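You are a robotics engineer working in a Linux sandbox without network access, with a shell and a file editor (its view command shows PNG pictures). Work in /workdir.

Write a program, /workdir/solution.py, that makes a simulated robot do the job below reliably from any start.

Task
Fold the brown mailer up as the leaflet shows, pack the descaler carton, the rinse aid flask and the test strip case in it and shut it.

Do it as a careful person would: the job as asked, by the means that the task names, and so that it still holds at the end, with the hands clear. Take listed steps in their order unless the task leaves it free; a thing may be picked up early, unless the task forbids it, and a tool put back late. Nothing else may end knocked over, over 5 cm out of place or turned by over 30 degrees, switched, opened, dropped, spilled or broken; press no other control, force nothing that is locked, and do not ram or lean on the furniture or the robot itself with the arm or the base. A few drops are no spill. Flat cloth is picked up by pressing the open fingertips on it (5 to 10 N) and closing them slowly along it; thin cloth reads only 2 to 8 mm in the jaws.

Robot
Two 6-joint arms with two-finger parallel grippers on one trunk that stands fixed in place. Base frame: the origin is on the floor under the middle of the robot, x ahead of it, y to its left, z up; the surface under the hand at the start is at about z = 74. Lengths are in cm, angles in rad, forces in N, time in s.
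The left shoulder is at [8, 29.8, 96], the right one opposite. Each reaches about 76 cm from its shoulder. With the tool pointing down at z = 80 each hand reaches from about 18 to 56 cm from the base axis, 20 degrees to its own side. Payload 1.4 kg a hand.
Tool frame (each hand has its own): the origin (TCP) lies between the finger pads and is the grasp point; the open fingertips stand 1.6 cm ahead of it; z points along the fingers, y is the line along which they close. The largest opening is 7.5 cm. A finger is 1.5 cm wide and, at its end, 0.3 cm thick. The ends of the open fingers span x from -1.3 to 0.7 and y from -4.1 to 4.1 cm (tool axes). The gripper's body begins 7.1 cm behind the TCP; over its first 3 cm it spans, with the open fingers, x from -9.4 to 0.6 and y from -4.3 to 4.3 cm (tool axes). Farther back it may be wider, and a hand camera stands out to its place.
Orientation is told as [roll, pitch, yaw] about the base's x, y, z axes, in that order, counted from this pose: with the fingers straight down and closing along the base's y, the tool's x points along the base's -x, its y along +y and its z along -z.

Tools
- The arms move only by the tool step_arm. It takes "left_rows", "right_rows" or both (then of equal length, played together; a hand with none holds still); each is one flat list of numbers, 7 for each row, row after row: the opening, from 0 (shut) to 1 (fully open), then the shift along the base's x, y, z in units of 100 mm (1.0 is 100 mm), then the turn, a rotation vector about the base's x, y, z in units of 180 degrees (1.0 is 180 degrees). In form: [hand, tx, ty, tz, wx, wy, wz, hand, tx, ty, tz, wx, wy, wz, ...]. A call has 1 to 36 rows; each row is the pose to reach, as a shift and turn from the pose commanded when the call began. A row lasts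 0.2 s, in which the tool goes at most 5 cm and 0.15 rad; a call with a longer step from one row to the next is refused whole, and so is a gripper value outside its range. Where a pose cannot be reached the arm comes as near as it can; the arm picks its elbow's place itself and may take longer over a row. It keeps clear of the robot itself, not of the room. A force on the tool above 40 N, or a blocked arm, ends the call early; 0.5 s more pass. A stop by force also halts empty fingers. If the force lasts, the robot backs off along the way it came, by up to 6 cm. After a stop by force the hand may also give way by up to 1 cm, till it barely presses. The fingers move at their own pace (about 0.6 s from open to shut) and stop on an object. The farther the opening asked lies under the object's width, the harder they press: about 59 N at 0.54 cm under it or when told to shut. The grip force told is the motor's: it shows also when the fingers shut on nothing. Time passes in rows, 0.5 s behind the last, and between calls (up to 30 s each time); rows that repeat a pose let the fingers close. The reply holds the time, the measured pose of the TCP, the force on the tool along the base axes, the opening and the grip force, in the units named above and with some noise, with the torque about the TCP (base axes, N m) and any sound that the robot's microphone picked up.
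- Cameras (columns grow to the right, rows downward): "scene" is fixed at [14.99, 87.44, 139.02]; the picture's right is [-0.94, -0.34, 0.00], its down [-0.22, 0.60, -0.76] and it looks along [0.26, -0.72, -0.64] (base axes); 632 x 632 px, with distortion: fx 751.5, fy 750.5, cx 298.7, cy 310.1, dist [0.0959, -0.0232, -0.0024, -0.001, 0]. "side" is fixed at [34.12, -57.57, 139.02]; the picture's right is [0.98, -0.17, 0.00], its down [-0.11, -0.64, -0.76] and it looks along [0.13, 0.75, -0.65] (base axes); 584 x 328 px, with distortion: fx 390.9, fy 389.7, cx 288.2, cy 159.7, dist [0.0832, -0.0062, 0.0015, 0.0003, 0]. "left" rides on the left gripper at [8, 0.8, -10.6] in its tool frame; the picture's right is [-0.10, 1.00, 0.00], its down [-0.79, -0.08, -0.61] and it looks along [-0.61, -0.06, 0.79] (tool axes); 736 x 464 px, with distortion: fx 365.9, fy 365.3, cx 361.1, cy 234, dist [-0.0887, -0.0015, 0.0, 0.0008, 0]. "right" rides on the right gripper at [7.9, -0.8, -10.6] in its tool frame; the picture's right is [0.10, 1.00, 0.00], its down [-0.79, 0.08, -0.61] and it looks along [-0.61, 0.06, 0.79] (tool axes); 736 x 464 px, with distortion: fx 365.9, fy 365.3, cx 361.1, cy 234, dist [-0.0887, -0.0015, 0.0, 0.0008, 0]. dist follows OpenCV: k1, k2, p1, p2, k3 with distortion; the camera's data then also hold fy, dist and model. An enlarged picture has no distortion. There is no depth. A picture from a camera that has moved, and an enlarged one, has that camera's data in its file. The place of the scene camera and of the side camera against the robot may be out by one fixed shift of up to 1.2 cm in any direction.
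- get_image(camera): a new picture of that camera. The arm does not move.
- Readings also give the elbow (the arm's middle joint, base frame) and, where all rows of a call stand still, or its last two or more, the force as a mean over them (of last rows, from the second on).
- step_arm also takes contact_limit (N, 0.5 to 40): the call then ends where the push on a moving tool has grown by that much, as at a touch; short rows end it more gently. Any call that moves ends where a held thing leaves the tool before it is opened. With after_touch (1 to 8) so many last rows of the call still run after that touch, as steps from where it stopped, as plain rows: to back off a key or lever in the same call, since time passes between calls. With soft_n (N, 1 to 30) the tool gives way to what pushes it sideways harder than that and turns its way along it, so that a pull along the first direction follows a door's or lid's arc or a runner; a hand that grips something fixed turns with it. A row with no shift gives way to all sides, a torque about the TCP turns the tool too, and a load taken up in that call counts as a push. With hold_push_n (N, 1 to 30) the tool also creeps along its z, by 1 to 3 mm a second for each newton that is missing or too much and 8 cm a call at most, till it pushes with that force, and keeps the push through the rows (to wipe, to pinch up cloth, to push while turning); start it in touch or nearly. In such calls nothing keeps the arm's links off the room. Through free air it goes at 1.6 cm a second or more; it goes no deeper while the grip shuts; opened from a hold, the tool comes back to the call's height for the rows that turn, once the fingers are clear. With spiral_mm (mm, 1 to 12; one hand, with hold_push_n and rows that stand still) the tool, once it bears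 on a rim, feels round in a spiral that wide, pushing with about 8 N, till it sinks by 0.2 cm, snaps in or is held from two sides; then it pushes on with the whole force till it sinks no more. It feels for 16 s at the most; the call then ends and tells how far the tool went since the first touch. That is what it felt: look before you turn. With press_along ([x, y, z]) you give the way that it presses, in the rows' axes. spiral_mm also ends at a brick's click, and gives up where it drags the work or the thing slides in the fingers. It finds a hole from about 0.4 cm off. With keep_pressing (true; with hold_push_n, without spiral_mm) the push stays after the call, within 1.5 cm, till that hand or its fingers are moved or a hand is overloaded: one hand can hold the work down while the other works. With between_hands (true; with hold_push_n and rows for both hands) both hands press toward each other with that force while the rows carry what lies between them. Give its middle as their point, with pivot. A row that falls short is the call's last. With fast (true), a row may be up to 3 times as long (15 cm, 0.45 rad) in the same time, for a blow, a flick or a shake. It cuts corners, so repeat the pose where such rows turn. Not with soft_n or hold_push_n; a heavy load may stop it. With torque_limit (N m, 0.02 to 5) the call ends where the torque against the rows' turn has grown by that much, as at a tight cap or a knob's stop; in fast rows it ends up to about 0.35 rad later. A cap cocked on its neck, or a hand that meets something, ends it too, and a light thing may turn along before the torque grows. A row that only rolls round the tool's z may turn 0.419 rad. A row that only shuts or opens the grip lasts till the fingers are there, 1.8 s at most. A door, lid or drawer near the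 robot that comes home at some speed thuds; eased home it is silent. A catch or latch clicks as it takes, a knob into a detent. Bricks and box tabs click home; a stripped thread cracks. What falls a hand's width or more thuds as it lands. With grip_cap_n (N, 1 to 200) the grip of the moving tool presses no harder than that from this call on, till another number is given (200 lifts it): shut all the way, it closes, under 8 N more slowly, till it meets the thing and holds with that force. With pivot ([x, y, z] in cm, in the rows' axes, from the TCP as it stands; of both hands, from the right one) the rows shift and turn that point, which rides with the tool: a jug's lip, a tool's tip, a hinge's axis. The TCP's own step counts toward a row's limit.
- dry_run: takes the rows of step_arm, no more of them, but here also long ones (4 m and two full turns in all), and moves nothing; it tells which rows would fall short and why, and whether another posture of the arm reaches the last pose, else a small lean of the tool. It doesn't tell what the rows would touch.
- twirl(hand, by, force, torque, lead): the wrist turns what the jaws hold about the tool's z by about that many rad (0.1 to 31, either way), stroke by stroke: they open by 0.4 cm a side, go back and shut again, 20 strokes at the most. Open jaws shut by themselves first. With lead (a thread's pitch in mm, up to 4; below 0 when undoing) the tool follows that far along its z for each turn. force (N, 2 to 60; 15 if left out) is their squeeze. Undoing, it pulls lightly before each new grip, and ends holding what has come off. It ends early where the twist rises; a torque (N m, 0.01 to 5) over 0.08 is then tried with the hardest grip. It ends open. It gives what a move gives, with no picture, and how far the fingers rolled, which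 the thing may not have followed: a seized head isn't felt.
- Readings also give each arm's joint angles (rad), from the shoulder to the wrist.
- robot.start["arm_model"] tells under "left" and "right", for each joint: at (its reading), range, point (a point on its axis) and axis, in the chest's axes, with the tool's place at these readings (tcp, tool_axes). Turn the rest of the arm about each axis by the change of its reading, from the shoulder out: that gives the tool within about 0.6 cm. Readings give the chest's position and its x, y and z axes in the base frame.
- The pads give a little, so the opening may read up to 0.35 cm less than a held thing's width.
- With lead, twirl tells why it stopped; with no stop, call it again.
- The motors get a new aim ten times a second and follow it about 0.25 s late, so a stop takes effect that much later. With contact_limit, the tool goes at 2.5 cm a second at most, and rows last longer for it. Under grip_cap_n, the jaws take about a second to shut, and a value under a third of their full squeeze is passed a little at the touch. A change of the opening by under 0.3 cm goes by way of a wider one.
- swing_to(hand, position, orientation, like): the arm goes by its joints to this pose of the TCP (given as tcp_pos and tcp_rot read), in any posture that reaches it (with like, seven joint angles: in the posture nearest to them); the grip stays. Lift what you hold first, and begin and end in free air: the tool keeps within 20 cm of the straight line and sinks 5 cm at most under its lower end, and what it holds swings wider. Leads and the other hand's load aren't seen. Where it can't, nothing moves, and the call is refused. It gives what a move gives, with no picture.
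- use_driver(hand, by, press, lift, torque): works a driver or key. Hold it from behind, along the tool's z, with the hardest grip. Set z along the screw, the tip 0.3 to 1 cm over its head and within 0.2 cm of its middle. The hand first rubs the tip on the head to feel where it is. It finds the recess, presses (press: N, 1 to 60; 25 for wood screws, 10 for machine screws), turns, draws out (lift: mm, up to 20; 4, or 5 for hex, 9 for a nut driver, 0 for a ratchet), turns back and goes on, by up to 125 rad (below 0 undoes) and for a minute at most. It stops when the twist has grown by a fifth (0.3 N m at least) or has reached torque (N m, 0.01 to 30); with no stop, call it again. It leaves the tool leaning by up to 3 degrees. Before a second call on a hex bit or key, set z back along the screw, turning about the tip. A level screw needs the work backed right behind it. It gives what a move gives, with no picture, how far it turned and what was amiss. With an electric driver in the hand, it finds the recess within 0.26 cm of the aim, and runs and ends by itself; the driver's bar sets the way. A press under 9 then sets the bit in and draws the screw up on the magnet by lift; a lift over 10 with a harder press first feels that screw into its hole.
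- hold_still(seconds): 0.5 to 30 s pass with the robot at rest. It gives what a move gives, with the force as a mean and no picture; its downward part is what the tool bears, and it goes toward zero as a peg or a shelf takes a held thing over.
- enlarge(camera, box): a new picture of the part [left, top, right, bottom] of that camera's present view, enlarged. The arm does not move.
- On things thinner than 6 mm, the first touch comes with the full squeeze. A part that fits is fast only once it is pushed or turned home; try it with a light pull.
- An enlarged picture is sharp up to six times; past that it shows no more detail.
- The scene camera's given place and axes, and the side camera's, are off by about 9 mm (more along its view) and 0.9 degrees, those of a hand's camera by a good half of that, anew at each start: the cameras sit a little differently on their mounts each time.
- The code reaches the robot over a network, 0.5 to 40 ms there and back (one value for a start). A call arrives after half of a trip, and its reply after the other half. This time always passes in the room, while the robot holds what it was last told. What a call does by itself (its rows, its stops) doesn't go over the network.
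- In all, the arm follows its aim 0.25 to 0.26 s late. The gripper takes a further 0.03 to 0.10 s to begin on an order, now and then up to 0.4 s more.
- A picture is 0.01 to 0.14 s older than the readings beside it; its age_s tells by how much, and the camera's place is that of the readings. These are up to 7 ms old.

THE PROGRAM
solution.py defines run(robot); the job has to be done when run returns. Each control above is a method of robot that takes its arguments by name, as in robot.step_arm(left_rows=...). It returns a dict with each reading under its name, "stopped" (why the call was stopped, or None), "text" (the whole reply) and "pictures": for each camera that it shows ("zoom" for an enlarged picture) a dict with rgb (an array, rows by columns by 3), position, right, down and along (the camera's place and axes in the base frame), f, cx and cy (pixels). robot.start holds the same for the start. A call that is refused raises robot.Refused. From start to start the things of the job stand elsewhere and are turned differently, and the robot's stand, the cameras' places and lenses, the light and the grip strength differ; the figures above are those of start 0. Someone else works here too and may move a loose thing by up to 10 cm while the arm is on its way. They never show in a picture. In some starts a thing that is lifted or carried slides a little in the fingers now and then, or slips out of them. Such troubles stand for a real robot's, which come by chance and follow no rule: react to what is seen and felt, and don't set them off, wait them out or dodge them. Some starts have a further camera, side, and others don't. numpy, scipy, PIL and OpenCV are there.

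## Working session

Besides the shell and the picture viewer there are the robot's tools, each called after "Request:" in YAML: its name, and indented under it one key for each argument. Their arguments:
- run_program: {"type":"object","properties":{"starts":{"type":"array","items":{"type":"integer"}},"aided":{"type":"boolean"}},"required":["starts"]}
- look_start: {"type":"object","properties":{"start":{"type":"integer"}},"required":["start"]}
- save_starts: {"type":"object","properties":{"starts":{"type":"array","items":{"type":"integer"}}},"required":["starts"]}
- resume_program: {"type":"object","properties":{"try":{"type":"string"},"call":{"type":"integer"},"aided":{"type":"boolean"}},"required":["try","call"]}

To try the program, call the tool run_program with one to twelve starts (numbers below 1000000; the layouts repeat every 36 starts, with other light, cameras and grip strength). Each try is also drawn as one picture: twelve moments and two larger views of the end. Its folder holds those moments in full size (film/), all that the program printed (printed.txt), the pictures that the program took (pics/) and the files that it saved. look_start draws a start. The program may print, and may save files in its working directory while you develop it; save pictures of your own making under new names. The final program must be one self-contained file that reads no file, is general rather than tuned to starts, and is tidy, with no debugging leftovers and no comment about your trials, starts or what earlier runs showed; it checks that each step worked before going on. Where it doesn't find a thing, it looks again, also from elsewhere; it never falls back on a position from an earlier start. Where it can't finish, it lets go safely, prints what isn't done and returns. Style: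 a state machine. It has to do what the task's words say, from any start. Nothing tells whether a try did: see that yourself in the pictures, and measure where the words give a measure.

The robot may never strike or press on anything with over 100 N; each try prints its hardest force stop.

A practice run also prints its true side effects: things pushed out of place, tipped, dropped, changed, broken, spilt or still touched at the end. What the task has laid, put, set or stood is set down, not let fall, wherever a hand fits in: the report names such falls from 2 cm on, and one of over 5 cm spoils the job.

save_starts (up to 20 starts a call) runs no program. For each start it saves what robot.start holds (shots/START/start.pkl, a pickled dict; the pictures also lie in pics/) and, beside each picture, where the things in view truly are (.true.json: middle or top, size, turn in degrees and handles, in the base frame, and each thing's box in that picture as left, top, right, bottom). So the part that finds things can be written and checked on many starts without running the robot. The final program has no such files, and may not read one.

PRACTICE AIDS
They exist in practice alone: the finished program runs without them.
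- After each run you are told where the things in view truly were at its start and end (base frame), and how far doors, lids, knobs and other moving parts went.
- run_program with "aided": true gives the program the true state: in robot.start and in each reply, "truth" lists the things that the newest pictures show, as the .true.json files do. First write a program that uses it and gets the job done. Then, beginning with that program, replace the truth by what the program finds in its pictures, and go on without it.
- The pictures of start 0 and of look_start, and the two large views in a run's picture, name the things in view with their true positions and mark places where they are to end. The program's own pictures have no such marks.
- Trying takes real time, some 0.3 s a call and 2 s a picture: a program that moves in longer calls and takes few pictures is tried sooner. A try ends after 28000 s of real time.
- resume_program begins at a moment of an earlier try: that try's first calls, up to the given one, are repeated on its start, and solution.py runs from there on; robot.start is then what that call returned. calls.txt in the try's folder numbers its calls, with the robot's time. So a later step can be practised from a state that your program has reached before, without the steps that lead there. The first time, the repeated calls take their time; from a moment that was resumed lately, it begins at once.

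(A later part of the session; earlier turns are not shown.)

```bash
cd /workdir; cat src/e_arm.py src/h_crew.py
```

```text
# ---------------------------------------------------------------------- arms

FRICTION = vec(0.25, 1.3, 0.9, 0.9, 0.6, 0.6) * DEG
NEAR_ENOUGH = vec(0.06, 0.08, 0.08, 0.15, 0.15, 0.4) * DEG
LARGEST_BIAS = vec(2, 2, 2, 5, 5, 3) * DEG
FULL_GRIP = 200
# The poses in which each arm has been stopped; other ways are tried first from then on.
MISHAPS = {hand: [] for hand in HANDS}


def rows_between(start, end, step, swing):
    """The number of rows in which no row moves more than `step`, turns more than `swing` or adds over 4 N."""
    needs = (norm(end.place - start.place) / step, norm(turn_of(end.axes @ start.axes.T)) / swing,
             norm(end.force - start.force) / 4)
    return max(1, int(np.ceil(max(needs) - 1e-6)))


def subdivided(starts, paths, step, swing):
    """The hands' paths, cut into rows that are played together."""
    rows, last = {hand: [] for hand in paths}, dict(starts)
    for poses in zip(*paths.values()):
        count = max(rows_between(last[hand], pose, step, swing) for hand, pose in zip(paths, poses))
        for hand, pose in zip(paths, poses):
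            rows[hand] += [last[hand].toward(pose, (i + 1) / count) for i in range(count)]
            last[hand] = pose
    return rows


class Arm:
    """Turns the poses that a hand is to take into orders that allow for its soft, rubbing joints."""

    def __init__(self, hand):
        self.hand = hand
        self.goal = self.told = None
        self.cap = self.told_cap = FULL_GRIP
        self.lag = np.array([-FRICTION, FRICTION])
        self.heading, self.bias = np.zeros(6), np.zeros(6)

    def order(self, offsets):
        q = joints_for(self.hand, self.goal)
        q = q + joint_torques(self.hand, q, self.goal) / STIFFNESS + self.bias - offsets
        q += self.lag.mean(0) + (self.lag[1] - self.lag[0]) / 2 * self.heading
        return pose_at(self.hand, np.clip(q, LOWER + 0.003, UPPER - 0.003), self.goal.width)

    def advance(self, pose, offsets):
        moved = joints_for(self.hand, pose) - joints_for(self.hand, self.goal)
        self.heading = np.clip(self.heading + np.clip(moved / (0.15 * DEG), -1, 1), -1, 1)
        self.goal = pose
        return self.order(offsets)

    def learn(self, before, after):
        """Notes how far each joint trails its order; `before` and `after` are readings around a free move."""
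        trail = joints_for(self.hand, self.told) - after
        for j in np.flatnonzero((np.abs(self.heading) > 0.99) & (np.abs(trail) < 2.5 * DEG)):
            side, sign = int(self.heading[j] > 0), self.heading[j]
            if (after[j] - before[j]) * sign > 0.1 * DEG or (trail[j] - self.lag[side, j]) * sign > 0:
                self.lag[side, j] += 0.6 * (trail[j] - self.lag[side, j])


class Arms:
    """Both arms and the cameras, in true coordinates."""

    def __init__(self, robot):
        self.robot = robot
        self.reading = robot.start
        self.calibration = Calibration()
        self.arm = {hand: Arm(hand) for hand in HANDS}
        self.clicks, self.meetings, self.laden = 0, 0, None

    def read_joints(self, hand):
        return np.delete(self.reading[hand + '_joint angles'], 2)

    def joints(self, hand):
        return self.read_joints(hand) + self.calibration.offsets[hand]

    def width(self, hand):
        return self.reading[hand + '_gripper_width']

    def pose(self, hand):
        return pose_at(hand, self.joints(hand), self.width(hand))

    def goal(self, hand):
        return self.arm[hand].goal

    def error(self, hand):
        return self.goal(hand).place - self.pose(hand).place

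    def bearing(self, hand):
        return self.reading[hand + '_force'][2] > 8

    def call(self, control, **arguments):
        try:
            self.reading = getattr(self.robot, control)(**arguments)
        except self.robot.Refused as refusal:
            raise Setback(f'a call was refused: {refusal}') from refusal
        self.clicks += self.reading['text'].count('click')
        self.meetings += 'meet the other arm' in self.reading['text']

    def wait(self, seconds):
        self.call('hold_still', seconds=seconds)

    def restart(self, hand, width):
        """Orders the arm to the pose that it reads, so that its order is known again, and makes that its goal."""
        arm, place, turned = self.arm[hand], self.reading[hand + '_tcp_pos'], self.reading[hand + '_tcp_rot']
        arm.told = Pose(place, Rotation.from_euler('xyz', turned).as_matrix() @ DOWN, min(width, FULL_WIDTH))
        self.relax(hand)
        self.call('swing_to', hand=hand, position=list(place), orientation=list(turned),
                  like=list(self.reading[hand + '_joint angles']))

    def relax(self, hand):
        """Makes the pose that the hand is in its goal, without load."""
        arm = self.arm[hand]
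        arm.goal = pose_at(hand, np.clip(self.joints(hand), LOWER + 0.01, UPPER - 0.01), arm.told.width)
        arm.heading, arm.bias = np.zeros(6), np.zeros(6)

    def play(self, paths, step=2.5, swing=6.0, hold=0, free=False):
        """Moves the hands along their paths; `hold` repeats the last row and `free` says that nothing is touched."""
        rows = subdivided({hand: self.goal(hand) for hand in paths}, paths, step, swing)
        if any(joint_room(joints_for(hand, pose)) < -0.03 for hand in rows for pose in rows[hand]):
            raise Setback('a pose is out of reach')
        before = {hand: self.read_joints(hand) for hand in rows}
        for hand, poses in rows.items():
            rows[hand] = [self.arm[hand].advance(pose, self.calibration.offsets[hand]) for pose in poses]
            rows[hand] += rows[hand][-1:] * hold
        self.send(rows)
        for hand in rows if free else ():
            self.arm[hand].learn(before[hand], self.read_joints(hand))

    def send(self, rows):
        """Sends orders, and takes them up again where a call ends only because something left the fingers."""
        while any(rows.values()):
            rows = subdivided({hand: self.arm[hand].told for hand in rows}, rows, 4.8, 8.3)
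            arguments = {'grip_cap_n': arm.cap for arm in map(self.arm.get, rows) if arm.cap != arm.told_cap}
            for hand, poses in rows.items():
                told = self.arm[hand].told
                arguments[hand + '_rows'] = [float(value) for pose in poses[:36] for value in (
                    min(1.0, max(0.0, pose.width / FULL_WIDTH)), *((pose.place - told.place) / 10),
                    *(turn_of(pose.axes @ told.axes.T) / 180))]
            self.call('step_arm', **arguments)
            for hand, poses in rows.items():
                self.arm[hand].told, self.arm[hand].told_cap = poses[:36][-1], self.arm[hand].cap
            done = self.after_stop(rows) if self.reading['stopped'] or 'out of reach' in self.reading['text'] else 36
            rows = {hand: poses[done:] for hand, poses in rows.items()}

    def after_stop(self, rows):
        """A stop voids both arms' orders.  Returns the number of rows that need not be sent again."""
        stopped, slip = self.reading['stopped'], re.search(r'stopped in row (\d+).*left the tool', self.reading['text'])
        if not slip or self.laden:
            for hand in HANDS if stopped else rows:
                self.restart(hand, self.arm[hand].told.width if hand not in rows else self.width(hand))
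            for hand in rows:
                MISHAPS[hand].append(self.pose(hand))
            raise Setback('an arm was stopped' if stopped else 'an arm fell short')
        done = int(slip.group(1)) - 1
        for hand, arm in self.arm.items():
            kept = arm.told, arm.goal, arm.heading, arm.bias
            self.restart(hand, rows[hand][done].width if hand in rows else arm.told.width)
            order, arm.goal, arm.heading, arm.bias = kept
            if hand not in rows and norm(arm.goal.force) > 0:
                self.send({hand: [order]})
        return done

    def settle(self, hand, tolerance=0.15):
        """Brings a free hand to its goal against the joints' friction, or just above what it touches there."""
        arm = self.arm[hand]
        for _ in range(4):
            if self.bearing(hand):
                self.play({hand: [arm.goal.raised(0.3)]}, hold=1)
                continue
            if norm(self.error(hand)) < tolerance:
                break
            before = self.read_joints(hand)
            off = joints_for(hand, arm.goal) - self.joints(hand)
            arm.heading = np.where(np.abs(off) > NEAR_ENOUGH, np.sign(off), arm.heading / 2)
            self.send({hand: [arm.order(self.calibration.offsets[hand])] * 2})
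            arm.learn(before, self.read_joints(hand))

    def trim(self, hand, gain):
        """Allows in later orders for a part of what a loaded hand is off its goal."""
        arm = self.arm[hand]
        off = joints_for(hand, arm.goal) - self.joints(hand)
        arm.bias = np.clip(arm.bias + gain * off, -LARGEST_BIAS, LARGEST_BIAS)

    def view(self, camera):
        """A camera's picture with its true pose and the robot masked."""
        view = View(self.robot.get_image(camera=camera)['pictures'][camera])
        if camera in HANDS:
            view.hand, view.joints = camera, self.read_joints(camera)
            view.place, view.axes = self.calibration.camera(camera, view.joints)
        poses, joints = ({hand: each(hand) for hand in HANDS} for each in (self.pose, self.joints))
        view.mask_robot(camera, poses, joints, 4)
        return view



# ---------------------------------------------------------- moving and looking

LOOKOUTS = ((30, 24, 100), (28, 34, 99), (25, 44, 98), (22, 52, 100))


def locate(views, guess, shapes, reach, doubted=()):
    """The fit of the mailer to the views.

    `shapes` are the crease angles that it may have by now, `reach` is how far it may
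    have slid, and the `doubted` creases may stand at any angle.
    """
    def fitted(mailer, slide, loose):
        creases = np.where(np.abs(mailer.angles) > 1, 2.5, 0.3)
        creases[[INDEX[name] for name in loose]] = 10
        return Fit(views, mailer, vec(1, 1, 3) * slide, creases, [0.05, 0.05, 0.3, 0.12, 0.12, 0.12])

    loose = sorted({name for shape in shapes for name in shape})
    fit = fitted(guess, reach, loose)
    fit.align([0, 1, 2], vec(0.4, 0.4, 1.5) * reach, 3 + int(np.log2(reach)))
    fit.refine()
    if shapes:
        placed = fit.mailer()
        likely = sorted((fitted(placed.folded(shape), 1, loose) for shape in shapes), key=Fit.full_score)[-3:]
        for fit in likely:
            fit.refine((8, 6, 4, 3, 3))
        fit = max(likely, key=Fit.full_score)
    if doubted:
        fit = fitted(fit.mailer(), 1, doubted)
        for name in doubted:
            fit.scan(name, np.arange(-16, 112, 8))
        fit = fitted(fit.mailer(), 1, loose)
        fit.refine((8, 6, 4, 3, 3))
    return fit


class Crew(Arms):
    """Takes the hands round the mailer and keeps track of it."""

    def __init__(self, robot):
        super().__init__(robot)
        self.mailer = None
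        self.shapes, self.views = [], []
        self.releases = {}

    def body(self, hand):
        return balls(hand, self.pose(hand), self.joints(hand))

    def clearances(self, hand, pose, other):
        q = joints_for(hand, pose)
        if joint_room(q) < -0.02:
            return np.full(6, -99.0)
        body = balls(hand, pose, q)
        load = [(*(pose.place + pose.axes @ vec(x, 0, 1)), 3) for x in (-2.5, 2.5) if hand == self.laden]
        return vec(self.mailer.room(np.vstack([body, *load])), gap(body, other) - 2.8, platform_room(body) - 0.3,
                   table_room(body) - 2, pose.place[2] - TABLE - 4.5, 60 - (body[:, 0] + body[:, 3]).max())

    def route(self, hand, goal):
        """A path through free air to the goal, or None."""
        start, other = self.goal(hand), self.body(OTHER[hand])
        if joint_room(joints_for(hand, goal)) < 0:
            return None
        ends = np.minimum(*(self.clearances(hand, pose, other) for pose in (start, goal))) - 0.3
        needed = np.minimum(1.5, ends)
        needed[1] = np.clip(ends[1], 0, 1.5 + 1.5 * self.meetings)
        home = Pose(vec(32, -26 * SIGN[hand], 99), DOWN, goal.width)
        for slack, via, height in product((0, 1), ([], [home]), (0, 84, 88, 93, 98, 104)):
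            needed[[0, 5]] = np.minimum(1.5 - 1.2 * slack, ends[[0, 5]] - (0, 4 * slack))
            first, last = (pose.raised(max(0, height - pose.place[2])) for pose in (start, goal))
            stops = [stop for stop in (start, first, *via, last, goal) if joint_room(joints_for(hand, stop)) > -0.02]
            path = [pose for a, b in zip(stops, stops[1:]) if norm(a.place - b.place) > 0.01
                    for pose in joint_path(hand, a, b)]
            if all((self.clearances(hand, pose, other) >= needed).all() for pose in path):
                return path or [goal]
        return None

    def reach(self, hand, goal):
        path = self.route(hand, goal)
        if path is None and OTHER[hand] not in self.releases:
            self.park(OTHER[hand], LOOKOUTS[2:])
            path = self.route(hand, goal)
        if path is None:
            raise Setback(f'the {hand} hand finds no way')
        self.play({hand: path}, step=4.4, swing=7.7, hold=1, free=True)

    def park(self, hand, places=LOOKOUTS, avoid=None):
        """Takes a hand to a place from which it sees the mailer, clear of some balls."""
        middle = self.mailer.frame.points((0, 5, 0))
        for (x, y, z), part in product(places, (0, 0.25, 0.5, 1)):
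            ahead = vec(x + 22, -y * SIGN[hand], TABLE)
            pose = gazing(vec(x, -y * SIGN[hand], z), middle + (ahead - middle) * part)
            if ease(hand, [pose])[0] > 0 and (avoid is None or gap(balls(hand, pose), avoid) > 6):
                if pose.near(self.goal(hand), 1, 15):
                    return
                path = self.route(hand, pose)
                if path:
                    self.play({hand: path}, step=4.4, swing=7.7, hold=1, free=True)
                    return

    def park_both(self):
        hands = sorted(HANDS, key=lambda hand: self.goal(hand).place[2], reverse=True)
        for hand in hands:
            self.park(hand, LOOKOUTS[:1], self.body(OTHER[hand]))
        for hand in hands:
            self.park(hand)

    def look(self, cameras, reach=1.0, doubted=()):
        """Brings the mailer's pose and creases up to date; returns whether it was seen clearly."""
        self.views, fits = [self.view(camera) for camera in cameras], []
        guesses = [(self.mailer, wider * reach) for wider in (1, 3, 9)]
        for guess, each in guesses + [(self.mailer.folded(shape), 3 * reach) for shape in self.shapes[:0:-3]]:
            fit = locate(self.views, guess, self.shapes, each, doubted)
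            fits.append((fit.share(), fit.mailer()))
            if fits[-1][0] > 0.72:
                break
        share, mailer = max(fits, key=lambda fit: fit[0] - 0.05 * (fit is not fits[0]))
        if share > 0.6:
            self.mailer, self.shapes = mailer, []
        return share > 0.6

    def expect(self, changes, *others):
        """Notes the crease angles that a step should leave, and those that it may leave if it fails."""
        self.mailer = self.mailer.folded(changes)
        self.shapes = [changes, *others] * bool(others)

    def do(self, hand, path, **manner):
        self.play({hand: self.mailer.frame.poses(path)}, **manner)

    def follow(self, hand, path, hinge=None):
        """Takes a loaded hand along a path, allowing at each pose for what it is off.

        Round a hinge that runs along the mailer's x, the hand may sink toward the hinge.
        """
        frame, arm, sunk = self.mailer.frame, self.arm[hand], 0.0
        for count, pose in enumerate(path):
            radius = 0 * X if hinge is None else (pose.place - hinge) * (0, 1, 1)
            radius = frame.axes @ radius / max(norm(radius), 1)
            deeper = max(0, self.error(hand) @ radius)
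            arm.goal, sunk = arm.goal.moved(-deeper * radius), sunk + deeper
            self.trim(hand, 0.5 if count else 0)
            self.play({hand: [frame.pose(pose).moved(-sunk * radius)]}, step=1)

    def go_over(self, hand, move, frame):
        if OTHER[hand] not in self.releases:
            poses = [pose for pose in frame.poses(key_poses(move)) if joints_for(hand, pose) is not None]
            swept = np.vstack([balls(hand, pose) for pose in poses])
            if gap(self.body(OTHER[hand]), swept) < 6:
                self.park(OTHER[hand], avoid=swept)
        self.reach(hand, frame.pose(move['over'][0]))

    def begin(self, hand, move):
        self.approach(hand, move)
        self.descend(hand, move)

    def approach(self, hand, move):
        """Takes the hand over the place of a move and looks once more."""
        planned = self.mailer.frame
        self.go_over(hand, move, planned)
        if not (self.look([hand]) or OTHER[hand] in self.releases or self.look([OTHER[hand]])):
            raise Setback('the mailer is not seen clearly')
        if not self.mailer.frame.near(planned, 2.5, 7):
            raise Setback('the mailer lies elsewhere now')

    def descend(self, hand, move):
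        self.releases[hand] = self.mailer.frame.poses(move['over'][::-1])
        *path, last = move['over'] + move['down']
        span = max(1.5, norm(last.place - path[-1].place))
        self.do(hand, path + [last.toward(path[-1], rest / span) for rest in (1.5, 0.8, 0.35, 0)], hold=1, free=True)
        self.settle(hand)

    def hold(self, hand, move):
        """Sets a hand to hold the mailer till it is told to let go."""
        self.begin(hand, move)
        self.releases[hand] = self.mailer.frame.poses(move['leave'])
        if 'shut' in move:
            self.shut_on(hand, move['shut'])
        self.do(hand, move['press'], step=0.4 if 'shut' not in move else 1)

    def shut_on(self, hand, path):
        self.do(hand, path, hold=3)
        if self.width(hand) < 0.08:
            raise Setback(f'the {hand} hand has missed the card')

    def back_off(self, hand):
        """Opens the jaws a little, and takes them off whatever they touch and above the mailer."""
        self.releases.pop(hand)
        self.arm[hand].cap, self.arm[hand].bias = FULL_GRIP, np.zeros(6)
        pose = self.pose(hand).opened(min(FULL_WIDTH, self.width(hand) + 2))
        path = [pose, pose, pose.drawn(3)] + [pose.drawn(5).raised(up) for up in (4, 8, 12) if pose.place[2] + up < 94]
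        self.play({hand: list(takewhile(lambda pose: joint_room(joints_for(hand, pose)) > -0.02, path))}, step=1.5)

    def let_go(self, hand, path=None):
        """Takes the hand off the mailer, along this path or the one that was kept for it."""
        kept = self.releases.pop(hand)
        self.arm[hand].cap, self.arm[hand].bias = FULL_GRIP, np.zeros(6)
        self.play({hand: self.mailer.frame.poses(path) if path else kept}, step=1.5)
```

```bash
cd /workdir; for s in 114 115 116 117 120 122; do echo == $s; grep swing_to runs/085_start$s/calls.txt | tr '\n' ';'; echo; done; P=runs/085_start115/pics; Q=runs/085_start122/pics; sim/run dev/mont.py 3 440 view/v.png $P/501_right.png $P/521_right.png $P/542_left.png $Q/543_right.png $Q/561_right.png $Q/584_left.png; sed -n '/^def wing_cranking/,/^def /p;/^def cranking/,/^def /p' src/f_moves.py; grep -n "def " src/f_moves.py src/g_plan.py | cut -c1-150
```

```text
== 114
1 0.8 s swing_to;2 1.5 s swing_to;127 222.2 s swing_to;543 993.1 s swing_to;544 993.8 s swing_to;
== 115
1 0.8 s swing_to;2 1.5 s swing_to;247 384.8 s swing_to;248 385.5 s swing_to;
== 116
1 0.8 s swing_to;2 1.5 s swing_to;277 453.7 s swing_to;278 454.4 s swing_to;
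== 117
1 0.8 s swing_to;2 1.5 s swing_to;263 402.6 s swing_to;264 403.3 s swing_to;
== 120
1 0.8 s swing_to;2 1.5 s swing_to;
== 122
1 0.8 s swing_to;2 1.5 s swing_to;202 324.0 s swing_to;203 324.7 s swing_to;
def cranking(lean, wall_rest, lid_rest):
    """The hand carries the level lid up and forward by its right wing, which folds the back wall."""
    stem = way(X, 95)
    flat = gripping(vec(8.72, 16.3, CARD / 2) + 2.0 * stem, -stem, Y, lean, 4.5)

    def carried(pose, wall, lid):
        return pose.turned(turn(X, lid), lid_hinge(0), lid_hinge(wall) - lid_hinge(0))

    def at(wall, lid, down, effort):
        force = 9.0 * effort * way(Y, wall + 90) - down * way(Y, wall)
        torque = vec(-0.29 * effort, 0, (CRANK_HOLD[0] - 8.72) / 100 * force[1])
        return carried(flat['shut'][0], wall, lid).loaded(force, at=lid_hinge(wall) + 8.72 * X, torque=torque)

    stages = ((15, 0, 0, 0.3), (30, 0, 0, 0.48), (50, 0, 0, 0.7), (70, 0, 2, 0.9), (90, 0, 4, 1),
              (110, 3, 5, 1.05), (125, 6, 5, 1.1), (136, 9, 4, 1.12), (145, 11, 3, 1.17))
    last = at(86, 4, 0, 0)
    return {**{name: [carried(flat[name][0], wall_rest, lid_rest)] for name in ('over', 'down', 'shut')},
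            'fold': [at(*stage) for stage in stages if stage[0] > 1.3 * wall_rest + 8],
            'back': [at(*stage) for stage in ((132, 10, 3, 0.75), (118, 8, 2, 0.5), (104, 6, 1, 0.3), (88, 4, 0, 0.1))],
            'leave': [last.opened(3.75), last.opened(3.75), last.drawn(7).opened(3.75)]}


def ear_pose(k, j, wall, ear, lean, width=0.0, radius=3.4, height=4.6, facing=None):
src/f_moves.py:23:def key_poses(move):
src/f_moves.py:27:def crease_moment(stiffness, angle):
src/f_moves.py:31:def gazing(place, target):
src/f_moves.py:40:def holding(spot, tail, lean, width=FULL_WIDTH, push=25, brace=0 * X):
src/f_moves.py:42:    def at(up, force=0):
src/f_moves.py:51:def prying(flap, along, tail, lean, top, scrape):
src/f_moves.py:58:    def at(angle, width, up=0.0, push=0, on_edge=0.0):
src/f_moves.py:64:    def pinched(angle, push, on_edge):
src/f_moves.py:77:def wedging(flap, along, tail, lean, tilt, rest, top, lower):
src/f_moves.py:84:    def on_face(angle, radius, width, force=(0, 0, 0)):
src/f_moves.py:88:    def at(angle):
src/f_moves.py:109:def gripping(point, fingers, tail, lean, width=4.0):
src/f_moves.py:116:def flap_gripping(mailer, flap, along, angle, end, lean):
src/f_moves.py:125:def cranking(lean, wall_rest, lid_rest):
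src/f_moves.py:130:    def carried(pose, wall, lid):
src/f_moves.py:133:    def at(wall, lid, down, effort):
src/f_moves.py:147:def ear_pose(k, j, wall, ear, lean, width=0.0, radius=3.4, height=4.6, facing=None):
src/f_moves.py:149:    def along(wall, ear):
src/f_moves.py:158:def ear_twisting(k, j, wall, rest):
src/f_moves.py:162:    def at(ear, effort):
src/f_moves.py:176:def propping(k, wall, ear):
src/f_moves.py:185:def wall_gripping(k, y, height, lean, push):
src/f_moves.py:193:def fork(k, x, z, tilt, width, inward=0, down=0):
src/f_moves.py:199:def side_rolling(k, outer, bend, deeper):
src/f_moves.py:207:    def edge(outer, bend):
src/f_moves.py:211:    def lifting(outer, more, preload):
src/f_moves.py:217:    def leading(x, z, inward=0, down=0):
src/f_moves.py:238:def side_locking(k, push):
src/f_moves.py:240:    def at(x, z, down=0, width=0.0):
src/f_moves.py:247:def side_seating(k):
src/f_moves.py:249:    def at(z, push=0):
src/f_moves.py:255:def item_grip(name, end, lean, skew=0, along=0):
src/f_moves.py:264:def dragging(name, toward, slope, distance):
src/f_moves.py:273:def lid_hinge(wall):
src/f_moves.py:277:def lid_point(wall, lid, tuck=0, radius=0, out=0):
src/f_moves.py:282:def tuck_creasing(wall, rest, tuck_rest, lean):
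src/f_moves.py:284:    def at(lid, tuck, width=0.0, effort=0.0):
src/f_moves.py:298:def corner_pinching(wall, rest, tuck_rest, lean, radius):
src/f_moves.py:303:    def at(lid, tuck, spare, effort, out=CARD / 2):
src/f_moves.py:310:    def push(lid, point):
src/f_moves.py:317:    def swung(lid):
src/f_moves.py:333:def lid_pressing(wall, rest, pinch, lean):
src/f_moves.py:335:    def at(lid, slope, width, push, out=CARD / 2):
src/g_plan.py:12:def ranked(options, frame, mailer, skip=()):
src/g_plan.py:24:def best(choices, what):
src/g_plan.py:30:def paired(workers, holders, frame, across=0 * X):
src/g_plan.py:54:def plan_sightings(hand, target, count=6):
src/g_plan.py:68:def flap_approaches(flap):
src/g_plan.py:74:def plan_prying(mailer, flap, scrape=18):
src/g_plan.py:81:def plan_holding(mailer, flap, hands, spots, push):
src/g_plan.py:90:def plan_wedging(mailer, flap, lower=0):
src/g_plan.py:106:def first_flap(mailer):
src/g_plan.py:108:    def merit(flap):
src/g_plan.py:120:def plan_cranking(mailer):
src/g_plan.py:129:def carrying_frames(mailer, goal, far):
src/g_plan.py:138:def handles(mailer):
src/g_plan.py:152:def plan_carrying(mailer, frames):
src/g_plan.py:164:def plan_lid(mailer, make, what):
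src/g_plan.py:172:def cells(points):
src/g_plan.py:176:def room_map(shapes):
src/g_plan.py:185:def item_rim(name, frame):
src/g_plan.py:194:    def __init__(self, views, shapes):
src/g_plan.py:206:    def room_while_flat(self, blank, flap):
src/g_plan.py:215:def room_while_building(mailer):
src/g_plan.py:222:def in_the_way(name, frame, room):
src/g_plan.py:226:def plan_packing(name, frame, mailer, floor):
src/g_plan.py:241:def free_spots(name, frame, room):
src/g_plan.py:253:def plan_picking(name, frame, mailer):
src/g_plan.py:259:def plan_shifting(name, frame, grips, table, room, others):
src/g_plan.py:279:def plan_dragging(name, frame, mailer, others):
```

View /workdir/view/v.png

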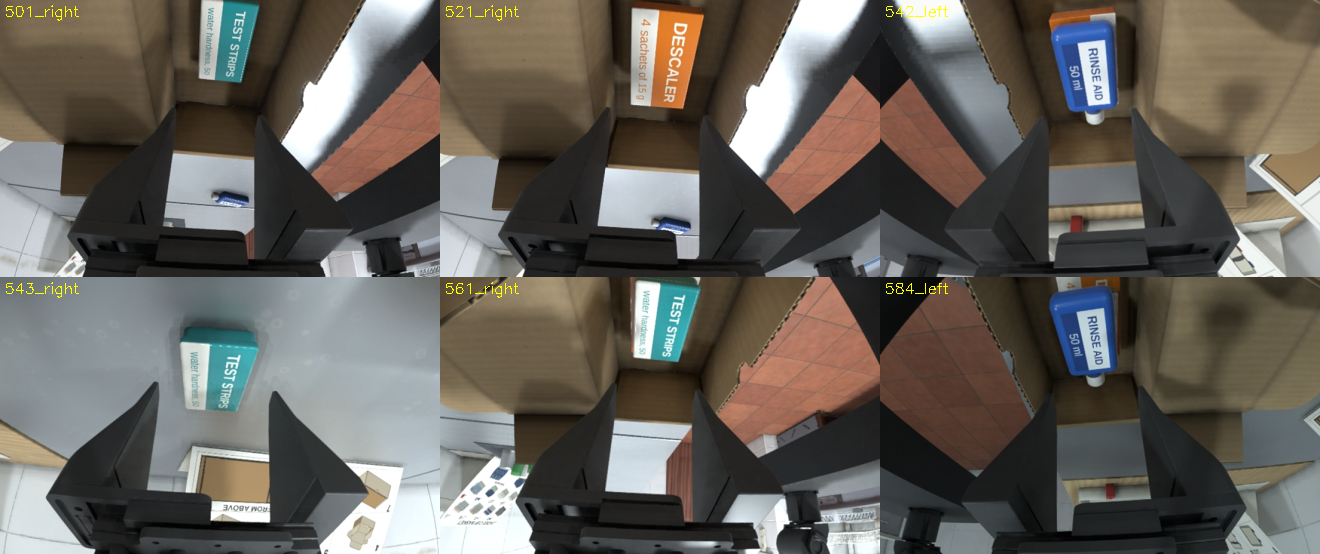

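```bash
cd /workdir; for p in 115:247 116:277 117:263 122:202; do s=${p%:*}; n=${p#*:}; echo == $s; sed -n "$((n-14)),$((n+5))p" runs/085_start$s/calls.txt | tr '\n' ';'; echo; done; cat dev/hooks.py | head -80; sed -n 1,60p src/g_plan.py; sed -n 76,128p src/g_plan.py
```

```text
== 115
233 362.0 s get_image;234 364.5 s step_arm;235 364.6 s get_image;236 366.8 s step_arm;237 367.8 s step_arm;238 370.4 s step_arm;239 373.8 s step_arm;240 373.8 s get_image;241 375.8 s step_arm;242 376.8 s step_arm;243 377.7 s step_arm;244 378.6 s step_arm;245 380.0 s step_arm;246 384.0 s step_arm;247 384.8 s swing_to;248 385.5 s swing_to;249 388.3 s step_arm;250 391.6 s step_arm;251 395.2 s step_arm;252 397.1 s step_arm;
== 116
263 431.7 s step_arm;264 432.6 s step_arm;265 433.5 s step_arm;266 434.4 s step_arm;267 436.9 s step_arm;268 440.6 s step_arm;269 440.6 s get_image;270 442.6 s step_arm;271 443.5 s step_arm;272 444.4 s step_arm;273 445.3 s step_arm;274 446.2 s step_arm;275 447.6 s step_arm;276 453.0 s step_arm;277 453.7 s swing_to;278 454.4 s swing_to;279 457.1 s step_arm;280 460.4 s step_arm;281 464.3 s step_arm;282 466.2 s step_arm;
== 117
249 382.1 s step_arm;250 382.2 s get_image;251 382.2 s get_image;252 384.7 s step_arm;253 384.7 s get_image;254 386.9 s step_arm;255 389.5 s step_arm;256 392.6 s step_arm;257 392.6 s get_image;258 394.6 s step_arm;259 395.5 s step_arm;260 396.5 s step_arm;261 397.8 s step_arm;262 401.8 s step_arm;263 402.6 s swing_to;264 403.3 s swing_to;265 406.0 s step_arm;266 409.4 s step_arm;267 412.9 s step_arm;268 414.8 s step_arm;
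== 122
188 305.4 s step_arm;189 307.6 s step_arm;190 309.8 s step_arm;191 309.8 s get_image;192 309.8 s get_image;193 313.4 s step_arm;194 313.4 s get_image;195 315.3 s step_arm;196 316.2 s step_arm;197 317.4 s step_arm;198 318.3 s step_arm;199 319.2 s step_arm;200 321.3 s step_arm;201 322.8 s step_arm;202 324.0 s swing_to;203 324.7 s swing_to;204 328.1 s step_arm;205 331.0 s step_arm;206 331.0 s get_image;207 331.0 s get_image;


# ================================================================ dev harness
import base64, io, pickle, sys, zlib, traceback, time
np.set_printoptions(precision=2, suppress=True, linewidth=200)
OLD = {n: 'brown mailer ' + {'front': 'front wall', 'back': 'back wall', 'tuck': 'tuck flap'}.get(n, n).replace(' wing', ' lid wing').replace(
    'outer', 'outer wall').replace(' top', ' wall top').replace('inner', 'inner wall') for n in NAMES[1:]}
SHORT = {n: ''.join(w[0] for w in n.split()) if ' ' in n else {'front': 'F', 'back': 'B', 'lid': 'L', 'tuck': 'K'}[n] for n in NAMES[1:]}
OPT = dict(override=False, extra=True, stop=None, until=None)


class Tap:
    def __init__(s, robot):
        s._r, s.n, s.start, s.Refused, s.truth, s.fresh, s.t = robot, 0, robot.start, robot.Refused, {}, set(), 0
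        s.pics = 0
        s.take(robot.start)

    def take(s, r):
        s.t = r.get('t', s.t)
        s.fresh = set()
        for thing in r.get('truth') or ():
            s.truth[thing['name']] = dict(thing, at=s.n); s.fresh.add(thing['name'])
        return r

    def __getattr__(s, k):
        f = getattr(s._r, k)
        def call(**kw):
            s.n += 1
            s.pics += k in ('get_image', 'enlarge')
            return s.take(f(**kw))
        return call


class Freezer(pickle.Pickler):
    def persistent_id(self, o):
        return o.__name__ if isinstance(o, type) and globals().get(o.__name__) is o and o.__name__ in ('Pose', 'Frame', 'Mailer', 'Arm', 'Calibration', 'Table') else None


class Thawer(pickle.Unpickler):
    def persistent_load(self, name):
        return globals()[name]


def freeze(o):
    b = io.BytesIO(); Freezer(b).dump(o); return zlib.compress(b.getvalue())


def thaw(b):
    return Thawer(io.BytesIO(zlib.decompress(b))).load()


def shape_text(angles, only=None):
    return ' '.join('%s%.0f' % (SHORT[n], a) for n, a in angles.items() if abs(a) > 2.4 and (only is None or n in only))


def mailer_text(m):
    return '(%.1f %.1f %.0f) ' % (*m.frame.origin[:2], m.frame.yaw) + shape_text({n: m[n] for n in NAMES[1:]})


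class Halt(Exception):
    pass


class Dev(Job):
    def __init__(self, robot):
        super().__init__(Tap(robot))
        self.shift_xy, self.shown = np.zeros(3), {}
        self.file = open(OPT.get('log', 'log.txt'), 'w')

    def log(self, *a, loud=False):
        print('%4d t%4.0f' % (self.robot.n, self.robot.t), *a, file=self.file, flush=True)
        if loud:
            print('%d t%.0f' % (self.robot.n, self.robot.t), *a)

    def true_mailer(self):
        T = self.robot.truth
        if 'brown mailer' not in T:
            return None
        m = T['brown mailer']
        return Mailer(Frame(*(vec(*m['centre'][:2]) + self.shift_xy[:2]), m['yaw']), [0] + [T.get(OLD[n], {}).get('now', 0) for n in NAMES[1:]])

# ------------------------------------------------------------------ planning

Choice = namedtuple('Choice', 'score hand move swept')
HAND_GAP = 3.5
LIFTED = 5.5
HANDLES = ('front', 'right wing', 'left wing')
BUILDING_PLACE = Frame(39.5, 0, -90)
SHUTTING_PLACE = Frame(37.5, 5, -10)


def ranked(options, frame, mailer, skip=()):
    """Of options (hand, move, cost) in a frame, those that the arms can do, best first."""
    choices = []
    for hand, move, cost in options:
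        poses = frame.poses(key_poses(move))
        score, swept = ease(hand, poses)
        if score > 0:
            cost += sum(0.4 for mishap in MISHAPS[hand] if any(pose.near(mishap, 4, 11) for pose in poses))
            choices.append(Choice(score - cost - max(0, 0.5 - mailer.room(swept, skip)) / 2, hand, move, swept))
    return sorted(choices, key=lambda choice: -choice.score)


def best(choices, what):
    if not choices:
        raise Setback(f'no hand can {what}')
    return choices[0]


def paired(workers, holders, frame, across=0 * X):
    """The best pair of a working and a holding hand that keep clear of each other, in a list.

    A holder does best where it is not set off from the worker in the direction `across`.
    """
    top, found = -np.inf, []
    for hand in HANDS:
        others = [holder for holder in holders if holder.hand != hand]
        bodies = np.array([balls(other.hand, frame.pose(other.move['press'][0])) for other in others]).reshape(-1, 4)
        merits = vec(*(other.score for other in others))
        places = vec(*(other.move['press'][0].place @ across for other in others))
        for worker in (worker for worker in workers if worker.hand == hand and others):
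            scores = np.minimum(worker.score, merits) + 0.2 * (worker.score + merits)
            if scores.max() <= top:
                break
            apart = (cdist(bodies[:, :3], worker.swept[:, :3]) - worker.swept[:, 3]).min(1) - bodies[:, 3]
            room = apart.reshape(len(others), -1).min(1)
            scores -= np.abs(places - worker.move['down'][0].place @ across) / 25 + np.maximum(0, 6 - room) / 5
            scores[room < HAND_GAP] = -np.inf
            if scores.max() > top:
                top, found = scores.max(), [(worker, others[scores.argmax()])]
    return found


def plan_sightings(hand, target, count=6):
    """Poses from which a hand's camera sees the table round a target, as unlike one another as may be."""
    ahead = (target - arm_base(hand)) * (1, 1, 0)
    distance, ahead = norm(ahead), ahead / norm(ahead)
    target = target - np.clip(distance - 40, 0, 14) * ahead
    poses = [gazing(target - back * turn(Z, swing) @ ahead + up * Z, target)
             for swing, back, up in product((-85, -45, 0, 45, 85), (7, 14, 21, 28), (20, 26))]
               for hand, along, tail in flap_approaches(flap)
               for lean, top in product((-14, 0, 12, 22, 30), (26, 30, 35)))
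    return best(ranked(options, mailer.frame, mailer, [flap]), 'lift the ' + flap)


def plan_holding(mailer, flap, hands, spots, push):
    """Ways to pin the mailer at some spots, clear of a flap that is being folded over."""
    options = ((hand, holding(spot, turn(Z, angle) @ X, lean, FULL_WIDTH, push), abs(lean) / 200)
               for hand, spot, angle, lean in product(hands, spots, range(0, 360, 45), (-20, 0, 15, 24, 32)))
    passing = [mailer.folded({flap: angle}) for angle in (110, 130, 150)]
    return [holder for holder in ranked(options, mailer.frame, mailer)
            if min(each.room(holder.swept) for each in passing) > 0]


def plan_wedging(mailer, flap, lower=0):
    """A hand that folds the front wall or a wing, and one that holds the panel next to it."""
    outward = FLAPS[flap][1]
    if flap == 'front':
        top, push, spots = 149, 25, product((-7, -3.5, 0, 3.5, 7), (2, 3.3))
    else:
        top, push, spots = 168, 18, product(vec(-3, -5.5, -7.8) * outward[0], (14.5, 17.5, 20))
    options = ((hand, wedging(flap, along, tail, lean, tilt, mailer[flap], top, lower),
                abs(lean) / 100 + max(0, 20 - tilt + 12 * (tilt > 22)) / 50)
               for hand, along, tail in flap_approaches(flap)
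               for lean, tilt in product((-15, 0, 15, 28), (0, 10, 20, 25, 32)))
    workers = ranked(options, mailer.frame, mailer, [name for name in NAMES if flap in name])
    holders = plan_holding(mailer, flap, sorted({OTHER[worker.hand] for worker in workers}), spots, push)
    return best(paired(workers, holders, mailer.frame, cross(Z, outward)), 'fold the ' + flap)


def first_flap(mailer):
    """The flap that is best folded where the blank lies, to serve as its handle."""
    def merit(flap):
        try:
            choices = plan_prying(mailer, flap), *plan_wedging(mailer.folded({flap: 10}), flap)
        except Setback:
            return -9
        return min(choice.score for choice in choices) + 0.4 * (flap == 'front')

    if mailer['front'] > LIFTED or merit('front') > 0.65:
        return 'front'
    return next((flap for flap in HANDLES if mailer[flap] > LIFTED), None) or max(HANDLES, key=merit)


def plan_cranking(mailer):
    rest = (mailer['back'], mailer.lid) if mailer['back'] > 10 else (0, 0)
    workers = ranked((('right', cranking(lean, *rest), abs(lean - 20) / 80) for lean in (8, 16, 24, 32)),
                     mailer.frame, mailer, ['right wing', 'lid'])
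    holders = ranked((('left', holding(CRANK_HOLD, turn(Z, angle) @ X, 30, 0.6, 29, 0.13 * Y), 0) for angle in (5, 15)),
                     mailer.frame, mailer.folded({'back': 135, 'lid': -126}))
    return best(paired(workers, holders, mailer.frame), 'fold the back wall')
```

```bash
cd /workdir; sed -n 129,290p src/g_plan.py; grep -n -A6 "^ITEMS" src/*.py; sed -n '/^def shows_inside/,/^$/p' src/c_eye.py; sed -n 255,272p src/f_moves.py
```

```text
def carrying_frames(mailer, goal, far):
    """The frames on the mailer's way to a goal, bent toward the robot where it would reach beyond x = far."""
    count = int(max(abs(wrap(goal.yaw - mailer.frame.yaw)) / 6, norm(goal.origin - mailer.frame.origin) / 1.5)) + 2
    frames = [mailer.frame.toward(goal, part) for part in np.linspace(0, 1, count)]
    reach = [np.vstack(mailer.moved(frame).outline())[:, 0].max() for frame in frames]
    far = max(far, reach[0], reach[-1])
    return [Frame(frame.origin[0] - max(0, x - far), frame.origin[1], frame.yaw) for frame, x in zip(frames, reach)]


def handles(mailer):
    """The grips by which the mailer may be carried, each with its cost and the panels that it may touch."""
    if mailer['right outer'] > 80:
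        for hand, side, lean in product(HANDS, HANDS, (0, 15, 30)):
            move = wall_gripping(SIGN[side], 0, 4.4, lean, 0)
            yield (hand, move, abs(lean - 15) / 60), [name for name in NAMES if side in name]
        return
    for flap in [flap for flap in HANDLES if mailer[flap] > 65]:
        ways = product((-4, 4), [mailer[flap]]) if flap == 'front' else product([0], (mailer[flap], 90))
        for hand, (along, angle), end, lean in product(HANDS, ways, (1, -1), (0, 15, 30, -15)):
            move = flap_gripping(mailer, flap, along, angle, end, lean)
            yield (hand, move, abs(lean) / 60 + 0.3 * (flap != 'front')), [flap, 'lid']


def plan_carrying(mailer, frames):
    """The grip that carries the mailer farthest along the frames, those that it passes, and the panel that it takes."""
    plans = []
    for option, skip in handles(mailer):
        passed = list(takewhile(bool, (ranked([option], frame, mailer.moved(frame), skip) for frame in frames)))
        if len(passed) > 1:
            swept = np.vstack([choices[0].swept for choices in passed[::3] + passed[-1:]])
            score = min(choices[0].score for choices in passed)
            plans.append((Choice(score, *option[:2], swept), frames[:len(passed)], skip[0]))
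    return best(sorted(plans, key=lambda plan: -len(plan[1]) - 3 * plan[0].score), 'move the mailer')


def plan_lid(mailer, make, what):
    """The lean at which a move of the left hand on the lid goes best, and that move."""
    moves = {lean: make(mailer['back'], mailer.lid, mailer['tuck'], lean) for lean in (8, 16, 22, 28, 35)}
    options = [('left', move, abs(lean - 15) / 50) for lean, move in moves.items()]
    chosen = best(ranked(options, mailer.frame, mailer, NAMES), what).move
    return next((lean, move) for lean, move in moves.items() if move is chosen)


def cells(points):
    return (points[..., :2] - GRID[0, 0, :2]) / CELL


def room_map(shapes):
    """For each cell of the grid, how far it lies outside some convex shapes; below 0 inside them."""
    canvas = np.ones(GRID.shape[:2], np.uint8)
    for corners in shapes:
        cv2.fillConvexPoly(canvas, cv2.convexHull((cells(corners) * 8).astype(np.int32)), 0, shift=3)
    outside, inside = (cv2.distanceTransform(part, cv2.DIST_L2, 5) * CELL for part in (canvas, 1 - canvas))
    return np.minimum(outside, 50) - inside


def item_rim(name, frame):
    """Points round an item, with room for the flask's cap."""
    half = ITEMS[name][0] / 2 + 1.9 * X * name.endswith('flask')
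    return frame.points(np.array(list(product((-1, -0.5, 0, 0.5, 1), (-1, 1), (0,)))) * half)


class Table:
    """The part of the table that may be used, as a map of the distance from its border."""

    def __init__(self, views, shapes):
        corners = np.vstack(shapes)
        low, high = corners.min(0), corners.max(0)
        self.far = max(60, high[0])
        self.flat_place = Frame(np.clip(self.far - 29, 31.5, 38.5), 0, -90)
        votes = sum(bare_table(view, GRID.reshape(-1, 3)) for view in views).reshape(GRID.shape[:2])
        usable = ((votes > 0) | (room_map(shapes) < 2.5)).astype(np.uint8)
        usable = cv2.morphologyEx(usable, cv2.MORPH_CLOSE, np.ones((3, 3)))
        usable &= (GRID >= (max(18, low[0] - 4), low[1] - 8, 0)).all(2)
        usable &= (GRID <= (self.far, max(34, high[1] + 2), 99)).all(2)
        self.room = cv2.distanceTransform(usable, cv2.DIST_L2, 5) * CELL

    def room_while_flat(self, blank, flap):
        """For each cell, how far it lies outside what the blank and the hands need if this flap is folded first."""
        carried = blank.folded({flap: 90})
        swept = [corners for frame in carrying_frames(carried, self.flat_place, self.far)
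                 for corners in carried.moved(frame).outline()]
        worked = blank.outline([flap]) + Mailer(self.flat_place).outline(['left wing', 'right wing'])
        return np.minimum.reduce([room_map(swept) - 1.5, room_map(worked) - 4.2, room_while_building(carried)])


def room_while_building(mailer):
    """For each cell, how far it lies outside what the mailer and the hands need at the building place."""
    placed = mailer.moved(BUILDING_PLACE)
    worked = ['base'] + ['front'] * (mailer['front'] < 60) + [side + ' inner' for side in HANDS]
    return np.minimum(room_map(placed.outline()) - 1.5, room_map(placed.outline(worked)) - 4.2)


def in_the_way(name, frame, room):
    return lookup(room, cells(item_rim(name, frame))[None]).min() < 0


def plan_packing(name, frame, mailer, floor):
    """Grips on an item from which it can be laid in the box, each with its path from beside the box into it."""
    plans = []
    options = [(hand, item_grip(name, end, lean), abs(lean - 12) / 60)
               for hand, end, lean in product(HANDS, (1, -1), (10, 18, 27))]
    for choice in ranked(options, frame, mailer):
        grip, k = choice.move['shut'][0], SIGN[choice.hand]
        laid = grip.turned(turn(Z, 0 if grip.axes[0, 0] * k > 0 else 180), shift=vec(0, 0.5, floor))
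        laying = {'beside': [laid.shifted(vec(k * 18, 0, 3.2 - floor))],
                  'over': [laid.shifted(vec(k * x, 0, 9 - floor)) for x in (17, 0)], 'down': [laid.raised(0.5)]}
        plans += [(choice._replace(score=min(choice.score, end.score)), end)
                  for end in ranked([(choice.hand, laying, 0)], mailer.frame, mailer, NAMES)]
    return sorted(plans, key=lambda plan: -plan[0].score)


def free_spots(name, frame, room):
    """Frames at which the item lies where the map has room, nearest first."""
    centres = GRID[::3, ::3].reshape(-1, 3)
    spots = []
    for yaw in range(0, 180, 30):
        rims = centres[:, None] + item_rim(name, Frame(0, 0, yaw)) - TABLE * Z
        for centre, spare in zip(centres, lookup(room, cells(rims)).min(1)):
            if spare > 0:
                spots.append((norm(centre - frame.origin) - 3 * min(spare, 2), Frame(*centre[:2], yaw)))
    return [spot for _, spot in sorted(spots, key=lambda spot: spot[0])]


def plan_picking(name, frame, mailer):
    options = [(hand, item_grip(name, end, lean, skew, along), abs(lean) / 100 + abs(skew) / 40 + along / 4)
               for hand, end, lean, skew, along in product(HANDS, (1, -1), (-20, 0, 15, 30, 44), (0, 14, -14), (0, 1))]
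    return ranked(options, frame, mailer)


def plan_shifting(name, frame, grips, table, room, others):
    """One of these grips, and a spot out of the way where the item can be set down; or None.

    Spots from which it can be packed directly come first, and wide margins before narrow ones.
    """
    grips = [grip for hand in HANDS for grip in [grip for grip in grips if grip.hand == hand][:4]]
    grips.sort(key=lambda grip: -grip.score)
    easy = [grip for grip in grips if grip.score > min(0.35, grips[0].score - 0.15)]
    demands = ((0, True), (1.2, True), (0.6, False), (2.2, False))
    for usable, (slack, packable) in product((easy, grips[len(easy):]), demands):
        free = np.minimum(np.minimum(room, others - 4) + slack, table.room - 0.5)
        for spot, grip, flip in product(free_spots(name, frame, free)[:400], usable, (0, 180)):
            goal = Frame(*spot.origin[:2], spot.yaw + flip)
            if ease(grip.hand, goal.poses(key_poses(grip.move)))[0] > 0.3:
                if not packable or any(plan[0].score > 0.3
                                       for plan in plan_packing(name, spot, Mailer(BUILDING_PLACE), CARD)):
                    return grip, goal
    return None


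def plan_dragging(name, frame, mailer, others):
    """A pull that brings an item nearer to an arm."""
    options = []
    for hand, aside, slope in product(HANDS, (0, 20, -20, 40, -40), (48, 55, 65)):
        inward = (arm_base(hand) - frame.origin) * (1, 1, 0)
        toward = frame.axes.T @ turn(Z, aside) @ inward / norm(inward)
        distance = np.clip(norm(inward) - 44, 5, 16)
        passed = frame.points(np.outer(np.linspace(0, distance, 4), toward))
        blocked = max(0, 5 - min(mailer.distances(passed).min(), lookup(others, cells(passed)[None]).min()))
        cost = abs(aside) / 80 + blocked / 3 + norm(inward) / 30
        options.append((hand, dragging(name, toward, slope, distance), cost))
    return best(ranked(options, frame, mailer), 'reach the ' + name)
src/c_eye.py:341:ITEMS = {
src/c_eye.py-342-    'test strip case': (vec(7.6, 4.4, 1.6), vec(-0.63, -0.64), (3.8, -2.2, -0.6)),
src/c_eye.py-343-    'descaler carton': (vec(8.5, 5.0, 1.8), vec(1.1, 0.49), (4.25, -2.5, -0.65)),
src/c_eye.py-344-    'rinse aid flask': (vec(7.2, 4.5, 1.9), vec(-0.82, -0.33), (2.85, 0.1, 2.0)),
src/c_eye.py-345-}
src/c_eye.py-346-BLOCK = np.array(list(product((-0.5, 0.5), (-0.5, 0.5), (0, 1))))
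src/c_eye.py-347-
def shows_inside(view, name, frame):
    """Whether the item's colour is seen through the opening of a box with this frame."""
    opening, middle = np.zeros(view.card.shape, np.uint8), frame.points(3 * Z)
    view.paint(opening, frame.points([(x, y, WALL) for x in (-9, 9) for y in (-5, 5)]))
    return (item_colour(view, name) * opening).sum() * (norm(middle - view.place) / view.f) ** 2 > 4

def item_grip(name, end, lean, skew=0, along=0):
    """In an item's own frame, the jaws across it; the gripper's long side points to the given end."""
    size = ITEMS[name][0]
    grip = tips_at(vec(-end * (along + lean / 25), 0, size[2] - 1.25), -Z, turn(Z, skew) @ X * end, lean=max(lean, 0))
    grip = grip.turned(turn(grip.axes[:, 1], -min(lean, 0)), grip.place + 1.3 * grip.axes[:, 2])
    wide = grip.opened(FULL_WIDTH)
    return {'over': [wide.drawn(4).raised(3.2)], 'near': [wide.raised(2.2)], 'down': [wide], 'shut': [grip]}


def dragging(name, toward, slope, distance):
    """In an item's own frame, two fingertips reach behind it and pull it in the given direction."""
    behind = np.abs(toward) @ ITEMS[name][0] / 2 + 1.9
    hook = tips_at(-behind * toward + 0.6 * Z, -way(toward, slope), Z, 3.0)
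    pulled = hook.shifted(distance * toward)
    return {'over': [hook.shifted(2 * toward + 6 * Z)], 'near': [hook.raised(3)], 'down': [hook],
            'pull': [hook.toward(pulled, 0.5), pulled], 'leave': [pulled.shifted(-toward + Z), pulled.raised(7)]}
```

```bash
cd /workdir; awk '$2>740 && $2<900' runs/085_start114/calls.txt | grep get_image | awk '{printf "%s(%s) ",$1,$2}'; echo; ls runs/085_start114/pics | grep png | tail -50 | tr '\n' ' '
```

```text
403(770.3) 404(770.3) 406(777.3) 408(784.4) 409(784.4) 411(787.8) 413(789.2) 426(809.7) 428(812.6) 429(812.6) 431(818.2) 434(827.2) 435(827.3) 437(833.2) 439(838.4) 440(838.5) 442(842.2) 445(844.6) 458(864.5) 460(867.2) 461(867.3) 463(870.0) 467(873.3) 480(894.6) 482(897.6) 483(897.6) 
377_left.png 378_right.png 380_right.png 387_left.png 388_right.png 391_left.png 396_right.png 413_left.png 414_right.png 416_left.png 425_left.png 426_right.png 428_right.png 434_left.png 452_left.png 453_right.png 455_left.png 457_left.png 458_right.png 460_left.png 462_left.png 476_left.png 478_left.png 479_right.png 481_left.png 484_left.png 485_right.png 487_left.png 490_left.png 491_right.png 493_left.png 496_left.png 509_left.png 511_left.png 512_right.png 514_left.png 518_left.png 532_left.png 534_left.png 535_right.png 538_right.png 552_left.png 553_right.png 555_left.png 566_left.png 567_right.png 569_right.png 577_left.png 606_left.png 607_right.png 
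```

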